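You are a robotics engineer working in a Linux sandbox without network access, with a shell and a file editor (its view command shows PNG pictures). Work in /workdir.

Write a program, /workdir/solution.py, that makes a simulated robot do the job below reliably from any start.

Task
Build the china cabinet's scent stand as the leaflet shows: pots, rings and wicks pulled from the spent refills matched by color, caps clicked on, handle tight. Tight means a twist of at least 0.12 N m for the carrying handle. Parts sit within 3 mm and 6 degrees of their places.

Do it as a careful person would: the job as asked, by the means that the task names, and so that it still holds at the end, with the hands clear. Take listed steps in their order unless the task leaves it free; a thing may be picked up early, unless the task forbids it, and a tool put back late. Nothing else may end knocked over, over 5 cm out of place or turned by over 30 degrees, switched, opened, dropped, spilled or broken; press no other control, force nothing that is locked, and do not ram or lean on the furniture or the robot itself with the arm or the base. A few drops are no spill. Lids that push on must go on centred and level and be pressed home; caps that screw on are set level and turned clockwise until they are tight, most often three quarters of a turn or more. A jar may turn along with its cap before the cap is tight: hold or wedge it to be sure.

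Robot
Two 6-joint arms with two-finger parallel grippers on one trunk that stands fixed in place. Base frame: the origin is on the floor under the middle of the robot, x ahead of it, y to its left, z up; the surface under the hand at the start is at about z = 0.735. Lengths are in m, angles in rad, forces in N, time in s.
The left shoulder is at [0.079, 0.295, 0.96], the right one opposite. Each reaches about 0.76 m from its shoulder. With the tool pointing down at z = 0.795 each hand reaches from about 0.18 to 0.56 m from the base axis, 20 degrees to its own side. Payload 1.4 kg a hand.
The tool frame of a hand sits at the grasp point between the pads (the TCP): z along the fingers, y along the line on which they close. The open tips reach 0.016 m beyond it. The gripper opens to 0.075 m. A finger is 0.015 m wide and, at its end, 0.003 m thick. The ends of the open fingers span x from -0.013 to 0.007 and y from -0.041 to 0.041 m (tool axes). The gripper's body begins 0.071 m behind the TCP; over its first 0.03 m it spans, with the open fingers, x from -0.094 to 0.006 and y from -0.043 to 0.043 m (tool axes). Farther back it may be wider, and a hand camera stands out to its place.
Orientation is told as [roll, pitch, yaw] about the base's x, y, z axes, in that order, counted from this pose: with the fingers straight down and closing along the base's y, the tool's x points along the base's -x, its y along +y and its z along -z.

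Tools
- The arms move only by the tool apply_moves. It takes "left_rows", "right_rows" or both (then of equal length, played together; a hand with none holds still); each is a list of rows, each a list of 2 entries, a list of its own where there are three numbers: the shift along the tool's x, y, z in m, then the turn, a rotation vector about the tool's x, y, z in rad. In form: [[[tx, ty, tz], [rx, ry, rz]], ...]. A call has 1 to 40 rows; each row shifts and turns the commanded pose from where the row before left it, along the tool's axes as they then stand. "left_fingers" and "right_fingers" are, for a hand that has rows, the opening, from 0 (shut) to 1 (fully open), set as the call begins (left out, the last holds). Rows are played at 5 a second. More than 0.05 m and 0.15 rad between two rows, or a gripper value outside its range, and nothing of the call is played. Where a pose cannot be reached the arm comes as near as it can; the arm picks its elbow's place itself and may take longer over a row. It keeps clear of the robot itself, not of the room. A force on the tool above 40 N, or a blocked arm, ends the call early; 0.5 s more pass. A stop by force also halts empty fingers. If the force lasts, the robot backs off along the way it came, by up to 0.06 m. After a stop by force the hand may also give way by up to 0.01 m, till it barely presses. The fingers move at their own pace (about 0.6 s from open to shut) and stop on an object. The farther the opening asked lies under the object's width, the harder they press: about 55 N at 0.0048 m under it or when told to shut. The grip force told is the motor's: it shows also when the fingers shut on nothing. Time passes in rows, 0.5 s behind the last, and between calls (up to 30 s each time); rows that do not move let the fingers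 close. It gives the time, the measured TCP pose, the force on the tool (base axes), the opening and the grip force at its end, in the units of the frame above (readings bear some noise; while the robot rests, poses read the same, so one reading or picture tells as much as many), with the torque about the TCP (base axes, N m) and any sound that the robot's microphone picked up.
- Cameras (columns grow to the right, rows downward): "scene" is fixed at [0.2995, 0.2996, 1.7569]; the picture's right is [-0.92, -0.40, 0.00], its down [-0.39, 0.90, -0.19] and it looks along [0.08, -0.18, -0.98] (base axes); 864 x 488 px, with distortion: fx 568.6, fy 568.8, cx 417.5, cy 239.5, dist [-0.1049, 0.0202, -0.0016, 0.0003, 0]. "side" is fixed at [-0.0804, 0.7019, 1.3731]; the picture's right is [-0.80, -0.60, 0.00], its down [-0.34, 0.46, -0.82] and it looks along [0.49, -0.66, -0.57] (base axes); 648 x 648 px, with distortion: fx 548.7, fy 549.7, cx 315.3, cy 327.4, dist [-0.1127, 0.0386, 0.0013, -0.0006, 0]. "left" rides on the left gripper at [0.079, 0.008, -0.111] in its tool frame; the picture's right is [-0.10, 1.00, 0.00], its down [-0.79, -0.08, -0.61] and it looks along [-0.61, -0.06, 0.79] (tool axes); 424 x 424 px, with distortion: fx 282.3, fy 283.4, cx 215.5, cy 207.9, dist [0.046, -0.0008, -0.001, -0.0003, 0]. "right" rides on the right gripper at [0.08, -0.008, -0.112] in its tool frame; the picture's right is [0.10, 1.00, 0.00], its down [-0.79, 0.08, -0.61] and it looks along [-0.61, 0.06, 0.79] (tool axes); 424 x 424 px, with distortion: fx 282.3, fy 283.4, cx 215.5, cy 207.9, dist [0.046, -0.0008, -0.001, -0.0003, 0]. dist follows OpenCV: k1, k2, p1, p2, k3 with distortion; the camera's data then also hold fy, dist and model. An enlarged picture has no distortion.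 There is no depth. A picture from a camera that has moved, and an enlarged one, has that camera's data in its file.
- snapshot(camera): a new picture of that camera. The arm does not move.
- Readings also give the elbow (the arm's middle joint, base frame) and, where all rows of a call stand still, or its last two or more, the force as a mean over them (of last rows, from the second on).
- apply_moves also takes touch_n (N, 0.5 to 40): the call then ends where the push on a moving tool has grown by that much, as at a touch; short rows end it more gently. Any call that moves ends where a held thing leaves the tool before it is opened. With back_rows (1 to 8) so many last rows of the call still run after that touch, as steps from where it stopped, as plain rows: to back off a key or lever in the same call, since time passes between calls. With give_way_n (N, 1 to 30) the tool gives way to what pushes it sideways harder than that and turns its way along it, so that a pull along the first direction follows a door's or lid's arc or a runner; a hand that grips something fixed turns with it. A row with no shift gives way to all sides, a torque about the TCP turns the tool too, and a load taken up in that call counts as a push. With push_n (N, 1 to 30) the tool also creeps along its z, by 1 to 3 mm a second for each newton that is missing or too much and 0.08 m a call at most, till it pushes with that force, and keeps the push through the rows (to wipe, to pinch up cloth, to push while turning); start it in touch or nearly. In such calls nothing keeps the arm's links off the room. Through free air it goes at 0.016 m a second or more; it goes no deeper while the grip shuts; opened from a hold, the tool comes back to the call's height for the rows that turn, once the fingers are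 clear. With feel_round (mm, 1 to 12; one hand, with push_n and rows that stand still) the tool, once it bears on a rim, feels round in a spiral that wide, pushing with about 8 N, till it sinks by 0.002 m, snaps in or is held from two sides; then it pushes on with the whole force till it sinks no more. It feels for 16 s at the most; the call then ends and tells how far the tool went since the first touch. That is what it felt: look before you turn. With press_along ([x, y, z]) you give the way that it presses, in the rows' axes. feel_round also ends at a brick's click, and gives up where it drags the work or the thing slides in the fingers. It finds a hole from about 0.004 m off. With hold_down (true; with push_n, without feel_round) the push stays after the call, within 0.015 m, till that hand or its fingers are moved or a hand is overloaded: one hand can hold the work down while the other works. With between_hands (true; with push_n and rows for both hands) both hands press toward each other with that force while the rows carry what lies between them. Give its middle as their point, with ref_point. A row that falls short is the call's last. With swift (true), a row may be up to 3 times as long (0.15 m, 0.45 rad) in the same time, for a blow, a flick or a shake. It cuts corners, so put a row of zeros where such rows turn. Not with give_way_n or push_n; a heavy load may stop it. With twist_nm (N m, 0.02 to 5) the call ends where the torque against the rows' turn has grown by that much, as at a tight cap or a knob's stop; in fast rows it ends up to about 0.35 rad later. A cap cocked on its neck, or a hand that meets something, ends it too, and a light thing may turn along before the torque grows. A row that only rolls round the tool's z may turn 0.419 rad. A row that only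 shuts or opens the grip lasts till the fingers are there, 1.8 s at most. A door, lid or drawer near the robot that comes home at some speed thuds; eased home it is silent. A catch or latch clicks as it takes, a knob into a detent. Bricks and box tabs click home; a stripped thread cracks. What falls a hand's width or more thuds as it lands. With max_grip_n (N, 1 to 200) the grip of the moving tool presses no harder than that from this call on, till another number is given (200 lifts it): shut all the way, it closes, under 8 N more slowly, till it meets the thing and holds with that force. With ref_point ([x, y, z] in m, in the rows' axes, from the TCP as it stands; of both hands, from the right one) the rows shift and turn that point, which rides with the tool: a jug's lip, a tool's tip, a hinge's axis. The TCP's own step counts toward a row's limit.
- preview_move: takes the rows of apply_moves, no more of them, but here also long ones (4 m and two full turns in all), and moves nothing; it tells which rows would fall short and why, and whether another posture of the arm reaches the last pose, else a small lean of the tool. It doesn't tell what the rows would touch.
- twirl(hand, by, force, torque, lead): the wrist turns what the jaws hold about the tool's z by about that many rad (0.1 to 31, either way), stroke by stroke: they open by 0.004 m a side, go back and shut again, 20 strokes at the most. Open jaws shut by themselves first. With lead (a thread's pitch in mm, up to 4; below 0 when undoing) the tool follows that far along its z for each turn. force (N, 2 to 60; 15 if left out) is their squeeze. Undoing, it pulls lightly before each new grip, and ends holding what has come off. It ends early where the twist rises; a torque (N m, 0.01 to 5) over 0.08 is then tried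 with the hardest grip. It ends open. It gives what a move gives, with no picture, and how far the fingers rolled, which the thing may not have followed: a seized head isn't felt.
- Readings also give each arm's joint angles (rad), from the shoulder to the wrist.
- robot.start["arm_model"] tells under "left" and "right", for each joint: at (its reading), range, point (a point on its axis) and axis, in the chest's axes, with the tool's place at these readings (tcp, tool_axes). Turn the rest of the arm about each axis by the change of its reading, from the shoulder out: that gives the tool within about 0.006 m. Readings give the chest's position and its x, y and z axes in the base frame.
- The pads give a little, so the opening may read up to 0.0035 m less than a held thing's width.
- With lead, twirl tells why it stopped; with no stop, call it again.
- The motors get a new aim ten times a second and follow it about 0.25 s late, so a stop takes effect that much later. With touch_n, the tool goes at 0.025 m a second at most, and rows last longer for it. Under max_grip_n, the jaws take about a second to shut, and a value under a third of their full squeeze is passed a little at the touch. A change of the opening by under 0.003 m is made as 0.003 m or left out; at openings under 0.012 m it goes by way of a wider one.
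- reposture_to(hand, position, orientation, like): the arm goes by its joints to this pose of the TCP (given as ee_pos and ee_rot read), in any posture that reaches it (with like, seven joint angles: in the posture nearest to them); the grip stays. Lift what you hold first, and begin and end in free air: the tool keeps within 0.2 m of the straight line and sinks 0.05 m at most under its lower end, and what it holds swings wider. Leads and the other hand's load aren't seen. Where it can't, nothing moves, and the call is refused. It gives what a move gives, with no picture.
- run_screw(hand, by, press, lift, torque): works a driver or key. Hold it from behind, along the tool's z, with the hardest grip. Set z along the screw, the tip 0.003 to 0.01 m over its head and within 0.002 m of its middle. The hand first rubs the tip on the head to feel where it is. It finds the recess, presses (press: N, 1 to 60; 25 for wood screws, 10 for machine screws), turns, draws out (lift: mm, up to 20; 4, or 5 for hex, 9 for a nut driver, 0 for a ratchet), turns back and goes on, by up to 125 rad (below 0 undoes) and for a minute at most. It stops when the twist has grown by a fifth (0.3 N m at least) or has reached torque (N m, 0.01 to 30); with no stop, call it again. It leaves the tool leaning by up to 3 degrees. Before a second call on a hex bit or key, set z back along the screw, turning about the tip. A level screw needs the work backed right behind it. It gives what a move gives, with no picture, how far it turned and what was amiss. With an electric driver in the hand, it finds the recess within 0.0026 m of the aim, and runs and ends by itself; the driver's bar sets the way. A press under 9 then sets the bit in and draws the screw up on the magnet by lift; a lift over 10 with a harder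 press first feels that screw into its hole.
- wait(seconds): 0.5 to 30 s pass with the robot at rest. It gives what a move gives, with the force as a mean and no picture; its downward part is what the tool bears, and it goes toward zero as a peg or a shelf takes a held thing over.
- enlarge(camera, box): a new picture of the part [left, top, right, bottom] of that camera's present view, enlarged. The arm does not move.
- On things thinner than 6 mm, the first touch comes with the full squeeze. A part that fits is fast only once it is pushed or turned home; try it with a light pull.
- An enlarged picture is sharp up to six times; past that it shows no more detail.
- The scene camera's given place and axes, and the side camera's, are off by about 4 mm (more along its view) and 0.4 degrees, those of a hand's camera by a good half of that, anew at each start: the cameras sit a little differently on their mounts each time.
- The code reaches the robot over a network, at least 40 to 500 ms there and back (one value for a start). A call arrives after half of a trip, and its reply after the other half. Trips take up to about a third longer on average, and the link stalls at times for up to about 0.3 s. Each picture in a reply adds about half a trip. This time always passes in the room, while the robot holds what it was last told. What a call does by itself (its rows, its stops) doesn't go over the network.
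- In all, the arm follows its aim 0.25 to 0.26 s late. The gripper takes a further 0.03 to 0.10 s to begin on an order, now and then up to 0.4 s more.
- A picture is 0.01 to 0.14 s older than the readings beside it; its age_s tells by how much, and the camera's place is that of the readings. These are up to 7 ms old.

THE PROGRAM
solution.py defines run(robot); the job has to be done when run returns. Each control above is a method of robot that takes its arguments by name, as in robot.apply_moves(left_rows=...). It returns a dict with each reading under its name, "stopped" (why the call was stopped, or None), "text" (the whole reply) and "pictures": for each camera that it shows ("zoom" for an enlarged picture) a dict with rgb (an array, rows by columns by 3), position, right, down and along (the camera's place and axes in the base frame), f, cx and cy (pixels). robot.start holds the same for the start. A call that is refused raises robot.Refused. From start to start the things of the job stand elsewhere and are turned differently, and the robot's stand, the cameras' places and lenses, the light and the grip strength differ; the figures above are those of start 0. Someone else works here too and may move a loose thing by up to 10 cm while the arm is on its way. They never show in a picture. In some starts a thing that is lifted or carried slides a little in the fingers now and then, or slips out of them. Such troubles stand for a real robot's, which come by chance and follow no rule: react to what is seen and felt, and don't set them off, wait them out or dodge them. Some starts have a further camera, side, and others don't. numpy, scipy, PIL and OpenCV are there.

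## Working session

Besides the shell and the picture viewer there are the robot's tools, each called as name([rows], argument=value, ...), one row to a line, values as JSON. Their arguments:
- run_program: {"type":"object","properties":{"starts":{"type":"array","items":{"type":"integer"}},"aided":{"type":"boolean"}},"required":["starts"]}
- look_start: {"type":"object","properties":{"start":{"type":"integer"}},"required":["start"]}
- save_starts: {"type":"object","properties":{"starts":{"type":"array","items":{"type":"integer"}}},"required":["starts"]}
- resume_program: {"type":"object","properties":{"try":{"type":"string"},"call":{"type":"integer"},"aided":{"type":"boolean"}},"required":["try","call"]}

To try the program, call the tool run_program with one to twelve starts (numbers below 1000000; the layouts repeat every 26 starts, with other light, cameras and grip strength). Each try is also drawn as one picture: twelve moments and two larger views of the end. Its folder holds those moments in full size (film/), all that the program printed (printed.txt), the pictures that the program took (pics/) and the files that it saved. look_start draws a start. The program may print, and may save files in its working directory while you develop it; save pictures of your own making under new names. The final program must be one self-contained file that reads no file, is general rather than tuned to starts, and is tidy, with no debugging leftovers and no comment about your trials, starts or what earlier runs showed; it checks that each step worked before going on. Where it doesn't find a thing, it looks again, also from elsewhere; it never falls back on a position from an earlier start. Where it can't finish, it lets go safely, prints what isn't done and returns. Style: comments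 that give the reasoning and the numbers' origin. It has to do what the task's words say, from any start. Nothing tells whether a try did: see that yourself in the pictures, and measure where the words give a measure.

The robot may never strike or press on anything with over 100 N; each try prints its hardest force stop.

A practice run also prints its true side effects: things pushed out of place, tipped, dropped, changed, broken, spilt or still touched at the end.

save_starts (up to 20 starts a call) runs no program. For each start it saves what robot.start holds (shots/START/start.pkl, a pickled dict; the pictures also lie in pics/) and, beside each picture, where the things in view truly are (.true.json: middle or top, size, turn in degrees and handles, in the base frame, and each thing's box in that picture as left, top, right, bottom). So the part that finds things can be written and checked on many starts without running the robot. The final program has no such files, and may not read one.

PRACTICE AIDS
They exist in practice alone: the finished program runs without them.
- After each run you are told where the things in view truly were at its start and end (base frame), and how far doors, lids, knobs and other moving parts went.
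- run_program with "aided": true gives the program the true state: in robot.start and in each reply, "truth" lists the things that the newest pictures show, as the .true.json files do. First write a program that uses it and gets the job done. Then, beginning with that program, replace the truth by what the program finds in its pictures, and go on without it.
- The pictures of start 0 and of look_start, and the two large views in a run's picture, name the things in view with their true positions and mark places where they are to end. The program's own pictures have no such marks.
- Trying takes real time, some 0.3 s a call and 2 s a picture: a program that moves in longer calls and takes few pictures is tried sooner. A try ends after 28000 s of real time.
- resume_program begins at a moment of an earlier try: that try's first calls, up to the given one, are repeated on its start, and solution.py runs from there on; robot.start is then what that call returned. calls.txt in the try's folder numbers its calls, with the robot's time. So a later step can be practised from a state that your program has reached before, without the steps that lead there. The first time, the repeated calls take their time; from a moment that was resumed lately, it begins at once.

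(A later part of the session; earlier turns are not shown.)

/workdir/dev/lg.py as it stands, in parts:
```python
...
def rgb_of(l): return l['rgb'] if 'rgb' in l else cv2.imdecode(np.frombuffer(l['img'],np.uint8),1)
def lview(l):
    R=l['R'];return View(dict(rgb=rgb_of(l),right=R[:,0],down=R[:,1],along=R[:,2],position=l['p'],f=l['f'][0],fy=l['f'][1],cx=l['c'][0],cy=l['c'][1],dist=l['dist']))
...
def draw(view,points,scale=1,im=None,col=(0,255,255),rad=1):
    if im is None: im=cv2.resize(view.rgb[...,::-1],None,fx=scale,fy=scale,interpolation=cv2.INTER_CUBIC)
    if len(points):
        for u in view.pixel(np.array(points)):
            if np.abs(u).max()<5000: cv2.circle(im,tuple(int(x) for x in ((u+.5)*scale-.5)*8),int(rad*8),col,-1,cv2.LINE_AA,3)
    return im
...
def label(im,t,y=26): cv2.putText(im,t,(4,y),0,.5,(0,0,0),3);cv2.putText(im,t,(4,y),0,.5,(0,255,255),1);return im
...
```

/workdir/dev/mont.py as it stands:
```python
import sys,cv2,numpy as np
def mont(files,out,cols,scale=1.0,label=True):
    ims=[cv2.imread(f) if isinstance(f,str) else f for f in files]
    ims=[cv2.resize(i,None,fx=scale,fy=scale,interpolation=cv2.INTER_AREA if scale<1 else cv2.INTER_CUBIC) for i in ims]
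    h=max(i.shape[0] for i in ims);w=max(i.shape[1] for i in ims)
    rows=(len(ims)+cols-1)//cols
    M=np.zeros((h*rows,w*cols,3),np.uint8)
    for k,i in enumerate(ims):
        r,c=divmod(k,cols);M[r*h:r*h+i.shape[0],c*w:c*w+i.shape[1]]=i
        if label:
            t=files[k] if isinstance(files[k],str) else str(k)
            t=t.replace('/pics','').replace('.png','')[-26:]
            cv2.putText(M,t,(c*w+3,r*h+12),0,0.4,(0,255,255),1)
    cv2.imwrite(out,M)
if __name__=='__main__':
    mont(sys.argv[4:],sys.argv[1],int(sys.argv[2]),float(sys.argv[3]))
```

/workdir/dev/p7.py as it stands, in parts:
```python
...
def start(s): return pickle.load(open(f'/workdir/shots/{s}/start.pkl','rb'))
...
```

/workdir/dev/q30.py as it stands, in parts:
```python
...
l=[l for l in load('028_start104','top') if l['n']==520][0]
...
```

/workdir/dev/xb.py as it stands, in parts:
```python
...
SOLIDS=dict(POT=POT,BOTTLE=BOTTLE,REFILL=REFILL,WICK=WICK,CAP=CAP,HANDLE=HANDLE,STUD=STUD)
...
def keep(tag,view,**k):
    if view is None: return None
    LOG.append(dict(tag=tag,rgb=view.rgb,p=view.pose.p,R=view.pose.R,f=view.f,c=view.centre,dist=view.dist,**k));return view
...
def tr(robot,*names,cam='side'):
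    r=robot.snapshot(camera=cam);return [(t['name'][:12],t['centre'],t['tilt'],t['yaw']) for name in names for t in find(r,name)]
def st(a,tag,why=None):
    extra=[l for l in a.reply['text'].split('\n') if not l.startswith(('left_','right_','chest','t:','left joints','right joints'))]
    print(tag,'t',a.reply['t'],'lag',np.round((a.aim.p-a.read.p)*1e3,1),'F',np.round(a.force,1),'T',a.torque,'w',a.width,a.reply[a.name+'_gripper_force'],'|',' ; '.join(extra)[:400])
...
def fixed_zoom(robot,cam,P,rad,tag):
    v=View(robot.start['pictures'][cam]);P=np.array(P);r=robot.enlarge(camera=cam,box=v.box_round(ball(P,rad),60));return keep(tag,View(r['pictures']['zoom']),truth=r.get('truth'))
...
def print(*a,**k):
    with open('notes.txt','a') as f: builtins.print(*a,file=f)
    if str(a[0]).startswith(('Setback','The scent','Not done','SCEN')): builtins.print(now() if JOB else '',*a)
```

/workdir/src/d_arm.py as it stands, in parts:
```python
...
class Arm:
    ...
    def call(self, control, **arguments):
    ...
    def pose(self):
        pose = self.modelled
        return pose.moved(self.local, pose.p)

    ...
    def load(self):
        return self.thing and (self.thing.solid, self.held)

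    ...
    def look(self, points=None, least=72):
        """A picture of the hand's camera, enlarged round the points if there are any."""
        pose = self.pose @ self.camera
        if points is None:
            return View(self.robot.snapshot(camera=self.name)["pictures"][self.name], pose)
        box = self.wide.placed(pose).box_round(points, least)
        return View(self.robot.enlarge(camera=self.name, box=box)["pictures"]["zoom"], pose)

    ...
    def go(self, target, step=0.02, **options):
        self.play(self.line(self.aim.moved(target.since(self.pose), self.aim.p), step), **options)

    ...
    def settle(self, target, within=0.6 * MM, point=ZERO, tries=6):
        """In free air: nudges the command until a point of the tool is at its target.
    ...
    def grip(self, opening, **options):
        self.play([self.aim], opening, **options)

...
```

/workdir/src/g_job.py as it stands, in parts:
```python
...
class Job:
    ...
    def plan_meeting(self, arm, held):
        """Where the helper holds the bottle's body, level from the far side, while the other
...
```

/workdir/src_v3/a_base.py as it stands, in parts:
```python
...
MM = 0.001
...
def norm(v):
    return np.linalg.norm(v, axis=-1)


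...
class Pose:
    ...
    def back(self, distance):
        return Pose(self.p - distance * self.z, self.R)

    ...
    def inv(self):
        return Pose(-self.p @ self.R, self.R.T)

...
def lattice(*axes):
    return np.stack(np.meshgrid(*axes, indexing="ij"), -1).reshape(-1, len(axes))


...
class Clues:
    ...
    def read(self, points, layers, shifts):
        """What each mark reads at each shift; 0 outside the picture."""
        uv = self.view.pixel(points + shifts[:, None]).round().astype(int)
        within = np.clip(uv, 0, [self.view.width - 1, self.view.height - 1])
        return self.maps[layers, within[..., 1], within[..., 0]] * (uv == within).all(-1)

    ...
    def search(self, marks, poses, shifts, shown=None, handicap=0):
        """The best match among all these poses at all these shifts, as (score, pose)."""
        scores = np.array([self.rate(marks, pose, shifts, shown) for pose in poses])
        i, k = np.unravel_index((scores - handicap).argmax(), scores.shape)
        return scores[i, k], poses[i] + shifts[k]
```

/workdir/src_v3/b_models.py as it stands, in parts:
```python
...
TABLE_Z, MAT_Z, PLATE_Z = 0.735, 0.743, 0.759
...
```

View /workdir/pics/m1.png

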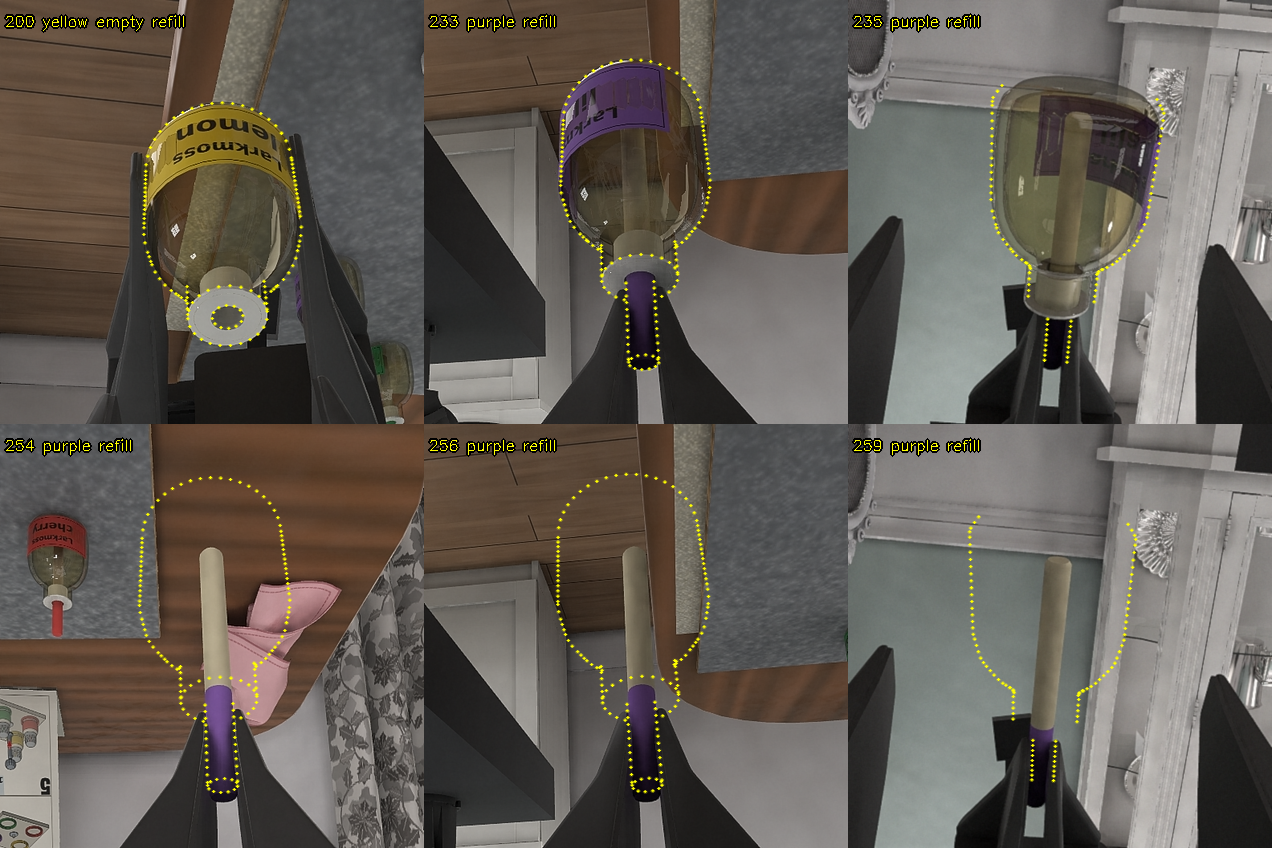

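```bash
cd /workdir && cat dev/b.sh dev/full.py && cat dev/q30.py && cat > dev/e34.py <<'EOF'
def main(robot):
    import glob
    class U2(pickle.Unpickler):
        def persistent_load(s,k): return SOLIDS.get(k)
        def find_class(s,m,n):
            if n in globals() and not m.startswith(('numpy','builtins','copyreg','collections','scipy')): return globals()[n]
            return super().find_class(m,n)
    L=[l for l in pickle.load(open('/workdir/runs/031_start123/log.pkl','rb')) if l['n']==235 and l['tag']=='close'][0]
    eyes,helper,refill,expected=U2(io.BytesIO(L['state'])).load()[:4]
    arm=helper.other
    job=Job.__new__(Job);job.arms=eyes.arms;job.room=eyes.room;job.eyes=eyes;job.robot=robot;JOB[:]=[job]
    eyes.robot=arm.robot=helper.robot=robot
    def show(tag):
        st(helper,tag);print('   left F',arm.force,'pos',arm.read.p,'w',arm.width,'right',helper.read.p)
        print('   ',tr(robot,'lilac'))
        keep(tag+'L',arm.look());keep(tag+'R',helper.look());fixed_zoom(robot,'side',arm.pose.p,.13,tag+'S')
    robot.start['pictures']['side']=robot.snapshot(camera='side')['pictures']['side']
    helper.call('wait',seconds=.5)
    show('start')
    mine,theirs=job.plan_meeting(arm,arm.held)
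    side_grip=(mine@arm.held).inv()@theirs
    refill.pose=expected+(Pose(*L['fit'])(side_grip.p)-expected(side_grip.p))
    tool=refill.pose@side_grip
    print('side grip',side_grip.p,side_grip.z,'held',arm.held.p,arm.held.z)
    helper.go(tool.back(.025));show('25')
    helper.go(tool,.01);show('0')
    helper.settle(tool,1*MM,tries=3);show('settled')
    helper.grip(0);show('gripped')
EOF
dev/b.sh e34.py
```

```text
#!/bin/bash
# experiment build: library + helpers + given experiment files
cd /workdir; cat src/[a-g]_*.py dev/xb.py $(for f in "$@"; do echo dev/$f; done) > solution.py; python3 -m py_compile solution.py
def main(robot): run_job(robot)
exec(open('/workdir/dev/lg.py').read())
S=pickle.load(open('/workdir/shots/0/start.pkl','rb'));print(S['arm_model']['left']['range'])
l=[l for l in load('028_start104','top') if l['n']==520][0]
eyes,=state(l);top=lview(l);eyes.find_parts(top)
job=Job.__new__(Job);job.room,job.arms,job.eyes=eyes.room,eyes.arms,eyes
def follow(arm,way,pace=1):
    print(arm.name);print(np.c_[way,[forward(arm.base,q)[0].p for q in way]].round(2));pickle.dump(way,open('/tmp/way.pkl','wb'));raise SystemExit
Arm.follow=follow;Arm.grip=lambda *a:None
print([a.q for a in job.arms])
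job.stale=False;job.advance()
```

resume_program(try="031_start123", call=235, aided=true)

```text
start 123: the program ran to its end; ended at 435 s after 27 calls; force stops 0; side effects: spent lilac tipped; wick lilac is still touched; picture: runs/032_start123/film.png
truly, at the start (base frame, m): yellow scent pot middle [0.366, -0.032, 0.773], turned -173.0 degrees; yellow wick middle [0.415, 0.332, 0.788], turned -99.0 degrees; purple scent pot middle [0.367, 0.255, 0.773], turned -48.0 degrees; purple wick middle [0.415, -0.138, 0.788], turned -93.0 degrees; red scent pot middle [0.471, -0.063, 0.773], turned 5.0 degrees; red wick middle [0.49, 0.427, 0.788], turned -87.0 degrees; green scent pot middle [0.546, 0.217, 0.773], turned 106.0 degrees; green wick middle [0.49, -0.233, 0.788], turned -81.0 degrees; pierced cap middle [0.725, 0.188, 0.751], turned 116.0 degrees; pierced cap middle [0.614, -0.068, 0.759], turned -145.0 degrees; pierced cap middle [0.567, 0.283, 0.759], turned 158.0 degrees; pierced cap middle [0.629, -0.171, 0.759], turned -41.0 degrees; carrying handle middle [0.615, 0.097, 0.808], turned 0.0 degrees; lilac refill bottle middle [0.415, -0.138, 0.773], turned -93.0 degrees; lemon refill bottle middle [0.415, 0.332, 0.773], turned -99.0 degrees; marble scent stand middle [0.48, 0.097, 0.758], turned -90.0 degrees
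truly, at the end (base frame, m): yellow scent pot middle [0.523, 0.14, 0.789], turned -149.0 degrees; yellow wick middle [0.524, 0.14, 0.807], turned -140.0 degrees; purple scent pot middle [0.523, 0.053, 0.789], turned -60.0 degrees; purple wick middle [0.296, 0.015, 0.954], turned -125.0 degrees; red scent pot middle [0.437, 0.141, 0.789], turned 28.0 degrees; red wick middle [0.49, 0.427, 0.788], turned -87.0 degrees; green scent pot middle [0.437, 0.054, 0.789], turned 82.0 degrees; green wick middle [0.49, -0.233, 0.788], turned -81.0 degrees; pierced cap middle [0.725, 0.188, 0.751], turned 116.0 degrees; pierced cap middle [0.611, -0.064, 0.759], turned 126.0 degrees; pierced cap middle [0.568, 0.284, 0.759], turned 75.0 degrees; pierced cap middle [0.628, -0.171, 0.759], turned -125.0 degrees; carrying handle middle [0.615, 0.097, 0.808], turned 0.0 degrees; marble scent stand middle [0.48, 0.097, 0.758], turned -90.0 degrees; grey baize board middle [0.5, 0.097, 0.745], turned -90.0 degrees; pine refill bottle middle [0.49, -0.233, 0.773], turned -81.0 degrees
```

```bash
cd /workdir && cat runs/032_start123/notes.txt | cut -c1-330; cat > dev/q34.py <<'EOF'
exec(open('/workdir/dev/lg.py').read())
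L=load('032_start123')
ims=[label(cv2.resize(rgb_of(l)[...,::-1].copy(),(424,424)),l['tag']) for k in 'LRS' for l in L if l['tag'].endswith(k) and 'rgb' in l]
mont(ims,'/workdir/pics/m1.png',5,.75,False)
EOF
python3 dev/q34.py
```

```text
start t 419.1 lag [-0.5  0.5  0.8] F [0.3 0.4 1.1] T [-0.06 -0.01 -0.05] w 0.0648 0.1 | heard: thud, thud, thud
   left F [-0.2 -0.6 -0.4] pos [0.2985 0.0207 0.9847] w 0.0059 right [ 0.3    -0.0454  0.9457]
    []
side grip [0.    0.    0.018] [-0.6684  0.7438  0.    ] held [0.0332 0.0002 0.0699] [-0.3976 -0.0008 -0.9176]
25 t 422.5 lag [-0.2  0.3 -1. ] F [-1.1 -0.4  1.3] T [-0.02  0.04  0.02] w 0.0648 0.0 | 
   left F [-0.5 -0.7 -0.7] pos [0.2985 0.0207 0.9849] w 0.0059 right [ 0.2957 -0.0194  0.9367]
    []
0 t 425.9 lag [ 1.3  1.6 -0.3] F [-3.8 -0.4 -0.2] T [ 0.01 -0.04 -0.03] w 0.0648 0.1 | 
   left F [-0.1 -0.6 -1.1] pos [0.2986 0.0206 0.985 ] w 0.0059 right [0.294  0.0032 0.9268]
    []
settled t 429.8 lag [ 2.7  1.4 -0.7] F [-0.2 -1.2 -0.5] T [-0.03  0.01  0.01] w 0.0648 0.0 | 
   left F [-0.4 -0.3  0.4] pos [0.2986 0.0206 0.9851] w 0.0059 right [0.2953 0.0045 0.9276]
    []
gripped t 433.1 lag [ 2.1  0.5 -0.1] F [-0.5  0.5  0.2] T [-0.05  0.07  0.11] w 0.0055 52.1 | 
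   left F [ 0.4 -0.1 -0.5] pos [0.2985 0.0207 0.9851] w 0.0059 right [0.2959 0.0054 0.927 ]
    []
```

View /workdir/pics/m1.png

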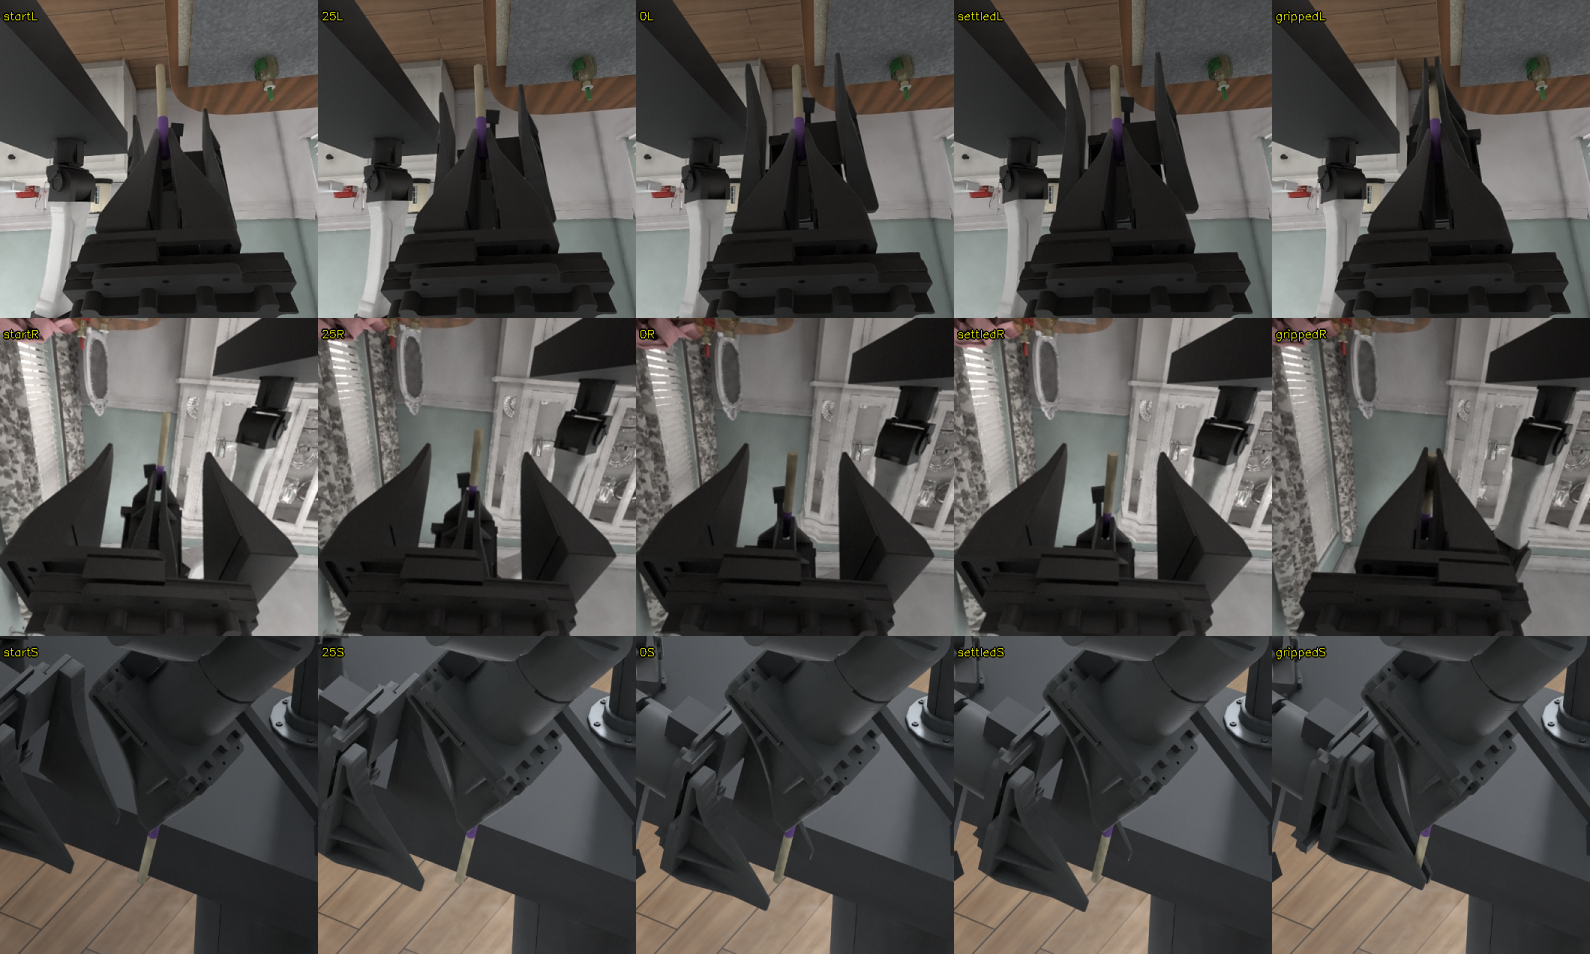

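```bash
cd /workdir && cat > dev/q35.py <<'EOF'
exec(open('/workdir/dev/lg.py').read())
names=dict(purple='lilac',yellow='lemon',green='pine',red='cherry')
for d in sorted(glob.glob('/workdir/runs/031*')+glob.glob('/workdir/runs/028*')):
    out={}
    for l in load(os.path.basename(d),'close'):
        if l['name'].endswith('refill') and 'empty' not in l['name'] and l['truth']:
            c=l['name'].split()[0]
            w=[t for t in l['truth'] if t['name']==c+' wick'];b=[t for t in l['truth'] if t['name'].startswith(names[c])]
            out.setdefault(c,[]).append(f"{norm(np.array(w[0]['centre'])-b[0]['centre'])*1e3:.0f}/{w[0]['tilt']}/{b[0]['tilt']}" if w and b else '-')
    print(os.path.basename(d)[9:],' | '.join(c[0]+' '+' '.join(v[:6]) for c,v in out.items()))
EOF
python3 dev/q35.py
```

```text
104 y 15/0/0 14/1/1 15/11/11 14/11/11 | p 15/0/0 15/1/1 14/11/12 14/11/12 | r 15/0/0 14/1/1 14/11/11 14/11/11 | g 15/0/0 15/1/1 15/10/10 14/10/10
105 y 15/0/0 14/1/1 15/12/12 14/12/12 | p 15/0/0 15/1/1 15/12/12 14/12/12 | r 15/0/0 14/1/1 14/11/11 14/11/11 | g 15/0/0 14/1/1 14/12/12 14/12/12
107 y 15/0/0 15/1/1 14/11/12 15/11/12 | p 15/0/0 14/1/1 14/12/12 14/12/12 | r 15/0/0 15/1/1 14/11/12 14/11/12 | g 15/0/0 15/1/1 14/12/12 14/12/12
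108 y 15/0/0 14/1/1 14/11/11 15/11/11 | p 15/0/0 15/1/1 15/11/11 14/11/11 | r 15/0/0 15/1/1 15/11/11 15/11/11 | g 15/0/0 15/1/1 14/11/11 15/11/11
110 y 15/0/0 14/1/1 14/11/11 14/11/11 | p 15/0/0 14/1/1 14/11/12 14/11/12 | r 15/0/0 14/1/1 14/11/11 14/11/11 | g 15/0/0 15/1/1 15/12/12 14/12/12
115 y 15/0/0 15/1/1 14/11/11 14/11/11 | p 15/0/0 15/1/1 14/11/11 14/11/11 | r 15/0/0 14/1/1 15/12/12 15/12/12 | g 15/0/0 15/1/1 14/12/12 14/12/12
117 y 15/0/0 14/1/1 14/10/10 14/10/10 | p 15/0/0 14/1/1 15/11/11 14/11/11 | r 15/0/0 15/1/1 14/11/12 14/11/12 | g 15/0/0 14/1/1 14/11/11 14/11/11
126 y 15/0/0 14/1/1 14/11/12 14/12/12 | p 15/0/0 15/1/1 14/11/12 14/11/12 | r 15/0/0 15/1/1 14/11/11 14/11/11 | g 15/0/0 14/1/1 15/12/12 15/12/12
111 y 15/0/0 14/1/1 14/11/11 14/11/11 | p 15/0/0 14/1/1 14/11/11 14/11/11 | r 15/0/0 15/1/1 14/11/11 14/11/11 | g 15/0/0 15/1/1 14/11/12 14/11/12
112 y 15/0/0 15/1/1 14/11/11 14/11/12 | p 15/0/0 14/1/1 15/11/11 14/11/11 | r 15/0/0 15/1/1 14/12/12 14/12/12 | g 15/0/0 14/1/1 14/12/12 14/12/12
113 y 15/0/0 14/1/1 14/11/11 14/11/11 | p 15/0/0 14/1/1 15/11/11 15/11/11 | r 15/0/0 14/1/1 14/12/12 14/12/12 | g 15/0/0 14/1/1 14/12/12 15/12/12
114 y 15/0/0 15/1/1 14/12/12 14/12/12 | p 15/0/0 15/1/1 14/11/11 14/11/11 | r 15/0/0 15/1/1 14/12/12 14/12/12 | g 15/0/0 15/0/0 14/12/12 14/12/12
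116 y 15/0/0 14/1/1 14/11/11 14/11/12 | p 15/0/0 15/1/1 14/11/11 15/11/11 | r 15/0/0 14/1/1 14/12/12 14/12/12 | g 15/0/0 15/1/1 14/12/12 14/12/12
119 y 15/0/0 14/1/1 15/11/11 14/11/11 | p 15/0/0 15/1/1 14/9/9 15/9/9 | r 15/0/0 14/1/1 14/12/12 14/12/12 | g 15/0/0 14/1/1 14/11/11 15/11/11
120 y 15/0/0 15/1/1 14/12/12 15/12/12 | p 15/0/0 14/1/1 14/11/11 15/11/11 | r 15/0/0 15/1/1 14/11/11 14/11/11 | g 15/0/0 15/1/1 14/12/12 14/12/12
122 y 15/0/0 14/1/1 14/11/11 15/11/11 | p 15/0/0 14/1/1 14/11/11 14/11/11 | r 15/0/0 15/1/1 15/12/12 14/12/12 | g 15/0/0 14/1/1 14/11/11 14/11/11
123 y 15/0/0 15/1/1 14/11/11 14/11/11 | p 15/0/0 15/1/1 14/12/12 14/12/12 - -
124 y 15/0/0 14/1/1 15/11/12 15/11/12 | p 15/0/0 15/1/1 14/11/11 14/11/11 | r 15/0/0 15/1/1 15/12/12 15/12/12 | g 15/0/0 14/1/1 15/12/12 14/12/12
128 y 15/0/0 14/1/1 14/11/11 14/11/11 | p 15/0/0 14/1/1 14/11/11 14/11/11 | r 15/0/0 15/1/1 14/11/11 14/11/11 | g 15/0/0 15/1/1 14/11/12 14/12/12
129 y 15/0/0 15/1/1 14/11/11 14/11/11 | p 15/0/0 15/1/1 14/11/11 14/11/11 | r 15/0/0 15/1/1 14/12/12 14/12/12 | g 15/0/0 14/1/1 14/11/11 14/11/11
```

```bash
cd /workdir && cat > solution.py <<'EOF'
def run(robot):
    def show(r):
        print(r.get('t'),[(t['name'][:12],t['centre'],t['tilt'],t['yaw']) for t in r['truth'] if 'lilac' in t['name'] or t['name']=='purple wick'],[l for l in r['text'].split('\n') if 'heard' in l])
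    show(robot.start)
    for i in range(6): show(robot.snapshot(camera='right' if i%2==0 else 'side'))
    show(robot.wait(seconds=.5))
    show(robot.snapshot(camera='scene'))
    show(robot.snapshot(camera='side'))
EOF
```

```text
(no output)
```

resume_program(try="031_start123", call=235, aided=true)

```text
start 123: the program ran to its end; ended at 423 s after 9 calls; force stops 0; side effects: spent lilac tipped; wick lilac is still touched; picture: runs/033_start123/film.png
truly, at the start (base frame, m): yellow scent pot middle [0.366, -0.032, 0.773], turned -173.0 degrees; yellow wick middle [0.415, 0.332, 0.788], turned -99.0 degrees; purple scent pot middle [0.367, 0.255, 0.773], turned -48.0 degrees; purple wick middle [0.415, -0.138, 0.788], turned -93.0 degrees; red scent pot middle [0.471, -0.063, 0.773], turned 5.0 degrees; red wick middle [0.49, 0.427, 0.788], turned -87.0 degrees; green scent pot middle [0.546, 0.217, 0.773], turned 106.0 degrees; green wick middle [0.49, -0.233, 0.788], turned -81.0 degrees; pierced cap middle [0.725, 0.188, 0.751], turned 116.0 degrees; pierced cap middle [0.614, -0.068, 0.759], turned -145.0 degrees; pierced cap middle [0.567, 0.283, 0.759], turned 158.0 degrees; pierced cap middle [0.629, -0.171, 0.759], turned -41.0 degrees; carrying handle middle [0.615, 0.097, 0.808], turned 0.0 degrees; lilac refill bottle middle [0.415, -0.138, 0.773], turned -93.0 degrees; lemon refill bottle middle [0.415, 0.332, 0.773], turned -99.0 degrees; marble scent stand middle [0.48, 0.097, 0.758], turned -90.0 degrees
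truly, at the end (base frame, m): yellow scent pot middle [0.523, 0.14, 0.789], turned -149.0 degrees; yellow wick middle [0.524, 0.14, 0.807], turned -140.0 degrees; purple scent pot middle [0.523, 0.053, 0.789], turned -60.0 degrees; purple wick middle [0.296, 0.015, 0.952], turned -133.0 degrees; red scent pot middle [0.437, 0.141, 0.789], turned 28.0 degrees; red wick middle [0.49, 0.427, 0.788], turned -87.0 degrees; green scent pot middle [0.437, 0.054, 0.789], turned 82.0 degrees; green wick middle [0.49, -0.233, 0.788], turned -81.0 degrees; pierced cap middle [0.725, 0.188, 0.751], turned 116.0 degrees; pierced cap middle [0.611, -0.064, 0.759], turned 126.0 degrees; pierced cap middle [0.568, 0.284, 0.759], turned 75.0 degrees; pierced cap middle [0.628, -0.171, 0.759], turned -125.0 degrees; carrying handle middle [0.615, 0.097, 0.808], turned 0.0 degrees; marble scent stand middle [0.48, 0.097, 0.758], turned -90.0 degrees; pine refill bottle middle [0.49, -0.233, 0.773], turned -81.0 degrees; grey baize board middle [0.5, 0.097, 0.745], turned -90.0 degrees
417.1 [('purple wick', [0.296, 0.014, 0.951], 12, -134.0), ('lilac refill', [0.296, 0.012, 0.937], 12, -134.0)] []
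None [('purple wick', [0.296, 0.014, 0.951], 12, -134.0), ('lilac refill', [0.237, -0.03, 0.764], 121, -14.0)] []
None [('purple wick', [0.296, 0.014, 0.951], 12, -134.0)] []
None [('purple wick', [0.296, 0.014, 0.951], 12, -134.0)] []
None [('purple wick', [0.296, 0.014, 0.951], 12, -134.0)] []
None [('purple wick', [0.296, 0.014, 0.952], 12, -134.0)] []
None [('purple wick', [0.296, 0.015, 0.952], 12, -134.0)] []
421.5 [('purple wick', [0.296, 0.015, 0.952], 12, -133.0)] []
None [('purple wick', [0.296, 0.015, 0.952], 12, -133.0)] []
None [('purple wick', [0.296, 0.015, 0.952], 12, -133.0)] []
```

```bash
cd /workdir && cat > dev/q36.py <<'EOF'
exec(open('/workdir/dev/lg.py').read())
ims=[]
for s in (123,111,112,113,114,116):
    l=[l for l in load(f'031_start{s}','top') if l['n']>150][0];v=lview(l)
    P=lattice((0.3,0.35,0.4),(-0.08,0,0.08),[MAT_Z])
    ims.append(label(draw(v,P,rad=3),str(s)))
mont(ims,'/workdir/pics/m1.png',3,.5,False)
EOF
python3 dev/q36.py; grep -B6 -A3 "pot is not where\|on the .* pot" runs/028_start107/notes.txt runs/031_start116/notes.txt runs/031_start122/notes.txt | cut -c1-200
```

```text
runs/028_start107/notes.txt-[  93 t  143 r  215 c  29]   close left purple pot  score 0.83 share 0.77/222 moved [-0.3 -0.   0.4] [-0.4 -0.2  0. ] est-true [-3.1  1.1  0.5] tilt 0.5/0 yaw 109/139.0
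runs/028_start107/notes.txt-[  93 t  143 r  215 c  29] left purple pot off seat [-0.2 -0.2  0.4]
runs/028_start107/notes.txt-[  99 t  149 r  224 c  30] check stand share 0.73/611 [-0.1 -0.2] -0.4
runs/028_start107/notes.txt-[  99 t  149 r  229 c  35] survey loose 11 built 2 missing []
runs/028_start107/notes.txt-[  99 t  149 r  230 c  35] plan red pot right cost 0.0 at [ 0.4122 -0.0793  0.7732] rest None
runs/028_start107/notes.txt-[ 102 t  161 r  239 c  35]   close right red pot  score 0.14 share 0.14/222 moved [ 1.7  2.8 -0.8] [-0.   0.3  0. ] est-true [ 88.  -20.5  -0.7] tilt 0.3/0 yaw 5/-15.0
runs/028_start107/notes.txt:Setback: the red pot is not where it was.
runs/028_start107/notes.txt-[ 112 t  170 r  250 c  37] check stand share 0.71/614 [-0.1 -0.2] -0.3
runs/028_start107/notes.txt-[ 112 t  170 r  255 c  41] survey loose 11 built 2 missing []
runs/028_start107/notes.txt-[ 112 t  170 r  255 c  42] plan red pot right cost 0.0 at [ 0.3223 -0.0558  0.7732] rest None
--
runs/031_start116/notes.txt-[  95 t  176 r  269 c  31]   close right purple pot  score 0.84 share 0.74/223 moved [0.1 0.3 0.1] [ 0.2 -0.1 -0. ] est-true [10.5  5.4  0.2] tilt 0.2/0 yaw -124/-32.0
runs/031_start116/notes.txt-[  95 t  176 r  269 c  31] left purple pot off seat [0.2 0.4 0.1]
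runs/031_start116/notes.txt-[ 101 t  183 r  283 c  33] check stand share 0.72/611 [ 0.3 -0.3] -0.5
runs/031_start116/notes.txt-[ 101 t  183 r  297 c  39] survey loose 11 built 2 missing []
runs/031_start116/notes.txt-[ 101 t  183 r  298 c  39] plan red pot right cost 0.0 at [ 0.4302 -0.1411  0.7732] rest None
runs/031_start116/notes.txt-[ 104 t  199 r  311 c  40]   close right red pot  score 0.16 share 0.15/226 moved [ 4.   0.3 -1.7] [ 0.8  1.  -0. ] est-true [-61.8  11.3  -1.6] tilt 1.3/0 yaw -39/129.0
runs/031_start116/notes.txt:Setback: the red pot is not where it was.
runs/031_start116/notes.txt-[ 114 t  210 r  327 c  41] check stand share 0.72/614 [ 0.4 -0.3] -0.5
runs/031_start116/notes.txt-[ 114 t  210 r  353 c  48] survey loose 11 built 2 missing []
runs/031_start116/notes.txt-[ 114 t  210 r  354 c  49] plan red pot right cost 0.0 at [ 0.5076 -0.1487  0.7732] rest None
--
runs/031_start122/notes.txt-[   7 t    7 r   69 c  16] survey loose 13 built 0 missing []
runs/031_start122/notes.txt-[  19 t   46 r  101 c  16] cal left 6 err deg [ 0.1 -0.3  0.3  0.8 -1.2  0.9] shift [-0.8 -4.1  3.4]
runs/031_start122/notes.txt-[  32 t   74 r  126 c  17] cal right 6 err deg [-0.3 -0.4  0.5  0.9  0.3 -2.4] shift [-0.6  3.3  1.7]
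runs/031_start122/notes.txt-[  32 t   74 r  127 c  18] plan yellow pot left cost 0.0 at [ 0.3178 -0.1252  0.7732] rest None
runs/031_start122/notes.txt-[  36 t   85 r  137 c  18]   close left yellow pot  score 0.10 share 0.09/223 moved [12.7  1.7 -0.5] [-0.1  0.1 -0. ] est-true [-40.4  42.5  -0.4] tilt 0.2/0 yaw 40/-133.0
runs/031_start122/notes.txt:Setback: the yellow pot is not where it was.
runs/031_start122/notes.txt-[  46 t   96 r  152 c  19] check stand share 0.88/340 [0. 0.] 0.0
runs/031_start122/notes.txt-[  46 t   96 r  160 c  24] survey loose 13 built 0 missing []
runs/031_start122/notes.txt-[  46 t   96 r  160 c  25] plan yellow pot left cost 0.0 at [ 0.3621 -0.1657  0.7732] rest None
```

View /workdir/pics/m1.png

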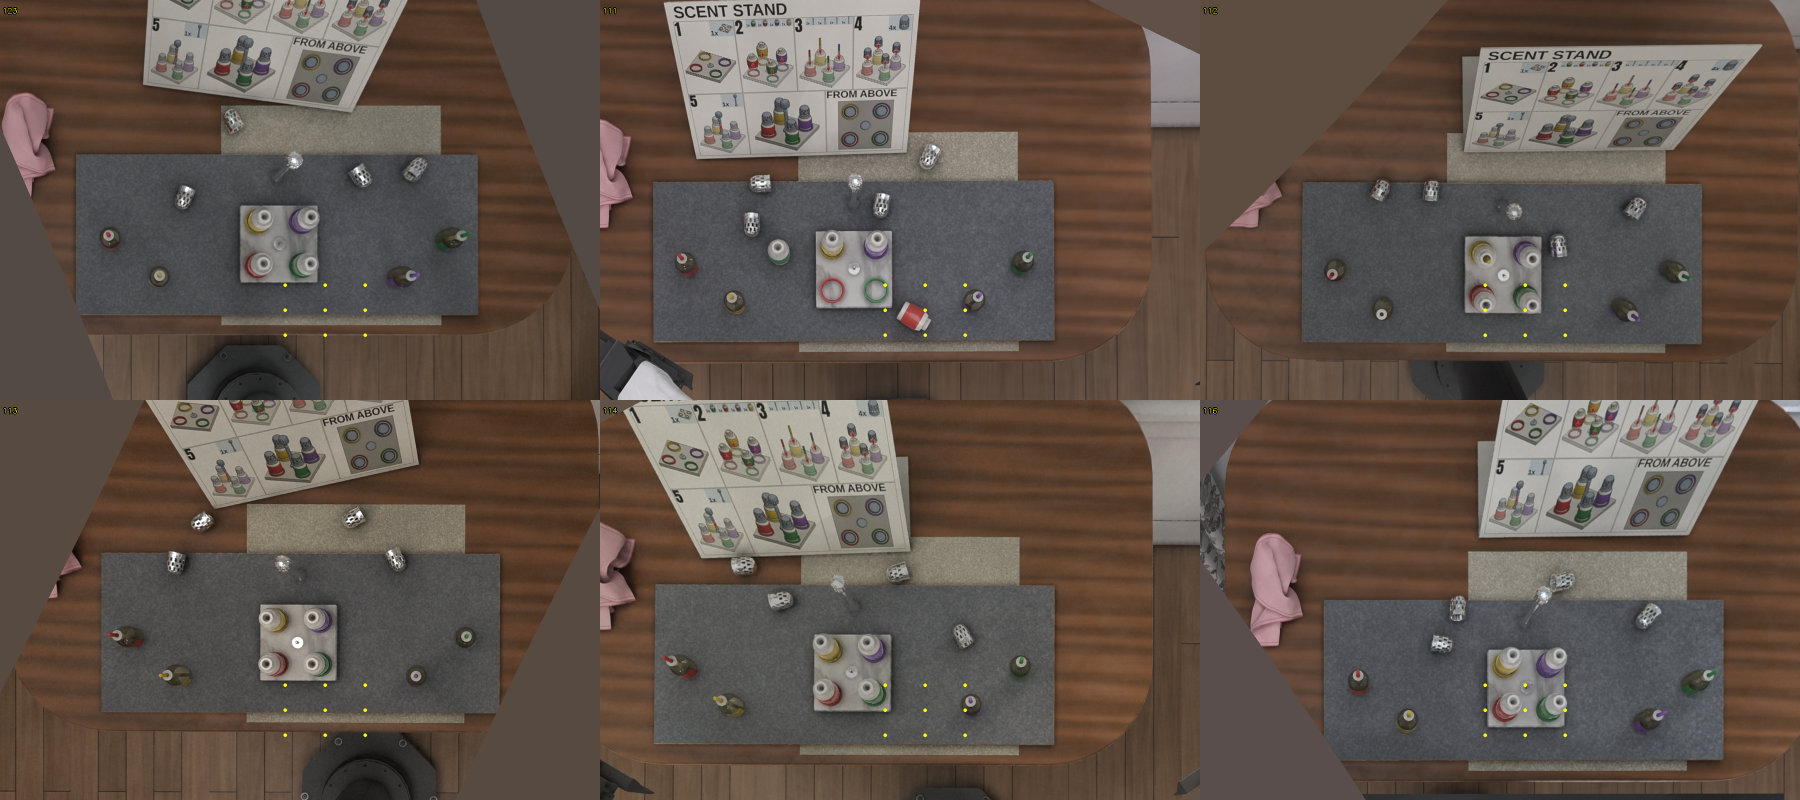

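```bash
cd /workdir && cat > dev/q37.py <<'EOF'
import glob,re,collections,numpy as np
D=collections.defaultdict(list)
for f in sorted(glob.glob('/workdir/runs/0[23][0-9]_*/notes.txt')):
    if int(f.split('/')[3][:3])<28: continue
    for l in open(f):
        m=re.search(r'\[ *(\d+) .*close (left|right) (?:yellow |purple |red |green )?(.*?) (held)? score (\S+) share (\S+)/(\d+)',l)
        if m: D[(m[3].strip(),m[4] or '')].append((float(m[5]),float(m[6]),int(m[7]),f.split('/')[3][:3]+'_'+f.split('/')[3][9:],int(m[1])))
for k,v in sorted(D.items()):
    a=np.array([x[:2] for x in v]);print(k,len(v),'score pct',np.percentile(a[:,0],[2,10,50]).round(2),'share pct',np.percentile(a[:,1],[2,10,50]).round(2))
    print('    ',' '.join(f"{x[3]}:{x[4]}={x[0]:.2f}/{x[1]:.2f}" for x in sorted(v,key=lambda x:x[0]+x[1])[:(22 if k==('cap','') else 14 if k==('refill','') else 7)]))
EOF
python3 dev/q37.py; for s in 114 119 128 129; do grep -B4 "cap is not where" runs/031_start$s/notes.txt | grep -v "check stand\|survey" | cut -c1-210; done
```

```text
('cap', '') 247 score pct [0.65 0.76 0.84] share pct [0.17 0.61 0.78]
     031_129:565=0.14/0.09 031_128:601=0.47/0.28 031_128:602=0.49/0.33 031_119:443=0.89/0.00 031_119:444=0.93/0.00 031_119:429=0.91/0.17 031_119:457=0.91/0.17 031_119:458=0.93/0.17 031_114:522=0.65/0.48 031_114:521=0.64/0.51 031_114:537=0.68/0.49 031_119:430=0.94/0.25 031_128:616=0.73/0.46 031_112:626=0.72/0.52 028_108:444=0.74/0.51 031_128:629=0.77/0.48 031_119:731=0.75/0.51 031_114:538=0.75/0.53 028_126:534=0.75/0.57 031_128:643=0.83/0.51 031_112:411=0.72/0.63 028_108:443=0.82/0.57
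('cap', 'held') 159 score pct [0.78 0.82 0.87] share pct [0.69 0.73 0.82]
     028_105:758=0.59/0.38 031_124:563=0.83/0.63 031_122:456=0.74/0.73 031_122:554=0.77/0.72 031_111:812=0.83/0.67 031_122:564=0.81/0.71 028_104:457=0.80/0.73
('empty refill', '') 77 score pct [0.78 0.8  0.86] share pct [0.6  0.64 0.7 ]
     028_117:209=0.71/0.62 031_114:351=0.79/0.60 031_124:231=0.77/0.66 031_128:270=0.87/0.58 028_108:260=0.84/0.62 028_126:396=0.82/0.64 028_110:409=0.81/0.66
('empty refill', 'held') 154 score pct [0.74 0.78 0.85] share pct [0.52 0.55 0.65]
     028_117:299=0.55/0.53 028_117:219=0.76/0.43 028_115:261=0.76/0.51 028_107:305=0.77/0.51 031_113:284=0.73/0.57 031_128:278=0.78/0.52 028_108:268=0.74/0.59
('handle', '') 24 score pct [0.67 0.72 0.85] share pct [0.57 0.59 0.68]
     031_124:772=0.64/0.59 031_119:823=0.72/0.60 031_122:749=0.76/0.57 031_129:790=0.70/0.64 028_104:802=0.78/0.61 028_117:741=0.78/0.62 028_110:686=0.86/0.58
('handle', 'held') 25 score pct [0.82 0.85 0.89] share pct [0.58 0.6  0.66]
     028_117:751=0.80/0.64 028_108:710=0.85/0.60 031_128:726=0.88/0.57 031_122:756=0.85/0.61 031_124:780=0.86/0.60 031_112:705=0.89/0.60 028_104:809=0.88/0.62
('pot', '') 167 score pct [0.72 0.78 0.82] share pct [0.62 0.68 0.77]
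     031_122:36=0.10/0.09 028_107:102=0.14/0.14 031_116:104=0.16/0.15 031_112:113=0.77/0.61 031_122:182=0.73/0.66 028_126:151=0.75/0.69 031_112:144=0.80/0.64
('pot', 'held') 84 score pct [0.82 0.83 0.86] share pct [0.71 0.73 0.79]
     031_122:166=0.78/0.74 031_122:56=0.82/0.71 031_124:164=0.83/0.70 031_112:43=0.82/0.73 031_112:131=0.81/0.74 028_104:143=0.85/0.71 028_108:134=0.83/0.73
('refill', '') 169 score pct [0.5  0.83 0.89] share pct [0.37 0.59 0.7 ]
     031_123:259=0.36/0.34 031_123:296=0.50/0.34 031_123:315=0.48/0.38 031_123:327=0.50/0.36 031_123:303=0.47/0.40 031_123:321=0.56/0.35 031_123:309=0.54/0.39 028_115:218=0.87/0.52 028_108:291=0.89/0.53 031_112:220=0.81/0.61 031_124:267=0.86/0.56 031_128:227=0.83/0.60 028_108:216=0.78/0.65 028_107:196=0.89/0.55
('refill', 'held') 159 score pct [0.84 0.89 0.93] share pct [0.52 0.62 0.68]
     031_123:278=0.43/0.09 031_123:254=0.41/0.20 031_123:256=0.54/0.24 031_112:161=0.92/0.52 028_108:221=0.84/0.62 031_112:225=0.86/0.61 031_122:201=0.92/0.55
('wick', '') 77 score pct [0.77 0.81 0.89] share pct [0.8  0.82 0.86]
     031_124:295=0.74/0.82 031_111:347=0.78/0.82 031_129:275=0.80/0.82 028_115:180=0.89/0.76 028_115:246=0.79/0.86 028_117:345=0.80/0.85 028_104:271=0.76/0.90
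('wick', 'held') 77 score pct [0.75 0.82 0.89] share pct [0.89 0.91 0.96]
     031_114:398=0.72/0.90 031_111:394=0.71/0.95 028_104:318=0.79/0.91 031_112:365=0.81/0.89 028_115:355=0.79/0.92 031_114:330=0.77/0.94 031_120:325=0.77/0.94
[ 518 t  769 r 1330 c 128] plan cap left cost 1.7 at [0.5628 0.2845 0.7594] rest [0.4675 0.3782 0.7681]
[ 521 t  780 r 1343 c 131]   close left cap  score 0.64 share 0.51/194 moved [ 0.6 -1.7 -1.7] [ 0.1  2.4 -4. ] est-true [-8.5 -3.2 -1.3] tilt 89.4/90 yaw 101/-166.0
[ 522 t  780 r 1358 c 138]   close left cap  score 0.65 share 0.48/209 moved [ 1.4 -3.8  0.6] [21.6  5.9 -2. ] est-true [-7.8 -5.3  1. ] tilt 67.6/90 yaw 103/-166.0
Setback: the cap is not where it was.
--
[ 534 t  798 r 1389 c 143] plan cap left cost 2.0 at [0.5628 0.2845 0.7594] rest [0.473  0.3772 0.7691]
[ 537 t  811 r 1403 c 146]   close left cap  score 0.68 share 0.49/189 moved [ 3.2  0.3 -3.7] [-0.3  3.8 -8.3] est-true [-6.  -1.2 -3.3] tilt 89.6/90 yaw 97/-166.0
[ 538 t  811 r 1423 c 152]   close left cap  score 0.75 share 0.53/166 moved [ 3. -7. -1.] [19.5  4.7 -1.9] est-true [-6.1 -8.5 -0.6] tilt 69.9/90 yaw 103/-166.0
Setback: the cap is not where it was.
[ 426 t  645 r 1128 c 110] plan cap right cost 2.3 at [ 0.5579 -0.2324  0.7594] rest [ 0.4705 -0.1057  0.7691]
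[ 429 t  659 r 1141 c 112]   close right cap  score 0.91 share 0.17/2 moved [-0.2  0.1 -0. ] [-0.   0.1 -0.6] est-true [-1.3  3.7  0.4] tilt 89.9/90 yaw -151/134.0
[ 430 t  659 r 1148 c 114]   close right cap  score 0.94 share 0.25/3 moved [-3.   1.6 -1.5] [-2.1  2.8 -5.6] est-true [-4.1  5.2 -1.1] tilt 86.5/90 yaw -156/134.0
Setback: the cap is not where it was.
--
[ 440 t  673 r 1171 c 122] plan cap right cost 2.3 at [ 0.5579 -0.2324  0.7594] rest [ 0.4705 -0.1057  0.7691]
[ 443 t  686 r 1186 c 124]   close right cap  score 0.89 share 0.00/0 moved [0. 0. 0.] [0. 0. 0.] est-true [-1.1  3.6  0.4] tilt 90.0/90 yaw -150/134.0
[ 444 t  686 r 1191 c 126]   close right cap  score 0.93 share 0.00/0 moved [0. 0. 0.] [0. 0. 0.] est-true [-1.1  3.6  0.4] tilt 90.0/90 yaw -150/134.0
Setback: the cap is not where it was.
--
[ 454 t  700 r 1212 c 133] plan cap right cost 2.3 at [ 0.5579 -0.2324  0.7594] rest [ 0.4705 -0.1057  0.7691]
[ 457 t  713 r 1222 c 135]   close right cap  score 0.91 share 0.17/2 moved [ 0.3 -0.6 -0. ] [-0.   0.  -0.9] est-true [-0.8  3.   0.4] tilt 90.0/90 yaw -151/134.0
[ 458 t  713 r 1227 c 138]   close right cap  score 0.93 share 0.17/2 moved [ 0.3 -0.6 -0.1] [-0.1  0.2 -0.5] est-true [-0.8  3.   0.3] tilt 89.7/90 yaw -151/134.0
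Setback: the cap is not where it was.
[ 598 t  952 r 1670 c 183] plan cap left cost 0.4 at [0.7242 0.4473 0.7514] rest [0.3711 0.0377 0.7629]
[ 601 t  964 r 1685 c 186]   close left cap  score 0.47 share 0.28/205 moved [  5.8 -16.3   6.9] [-0.2 -2.2 22.9] est-true [-58.   12.    7.3] tilt 88.1/90 yaw -22/-73.0
[ 602 t  964 r 1697 c 192]   close left cap  score 0.49 share 0.33/214 moved [  0.9 -16.2  10.5] [ 4.6  6.7 11. ] est-true [-63.   12.1  10.9] tilt 98.1/90 yaw -34/-73.0
Setback: the cap is not where it was.
[ 562 t  825 r 1481 c 163] plan cap right cost 0.4 at [ 0.3876 -0.0702  0.764 ] rest None
[ 565 t  836 r 1491 c 164]   close right cap  score 0.14 share 0.09/217 moved [ 6.3 -2.8 -0.2] [-0.5 -0.1 -0.5] est-true [-55.2  38.   -0.2] tilt 0.6/0 yaw 99/-135.0
Setback: the cap is not where it was.
```

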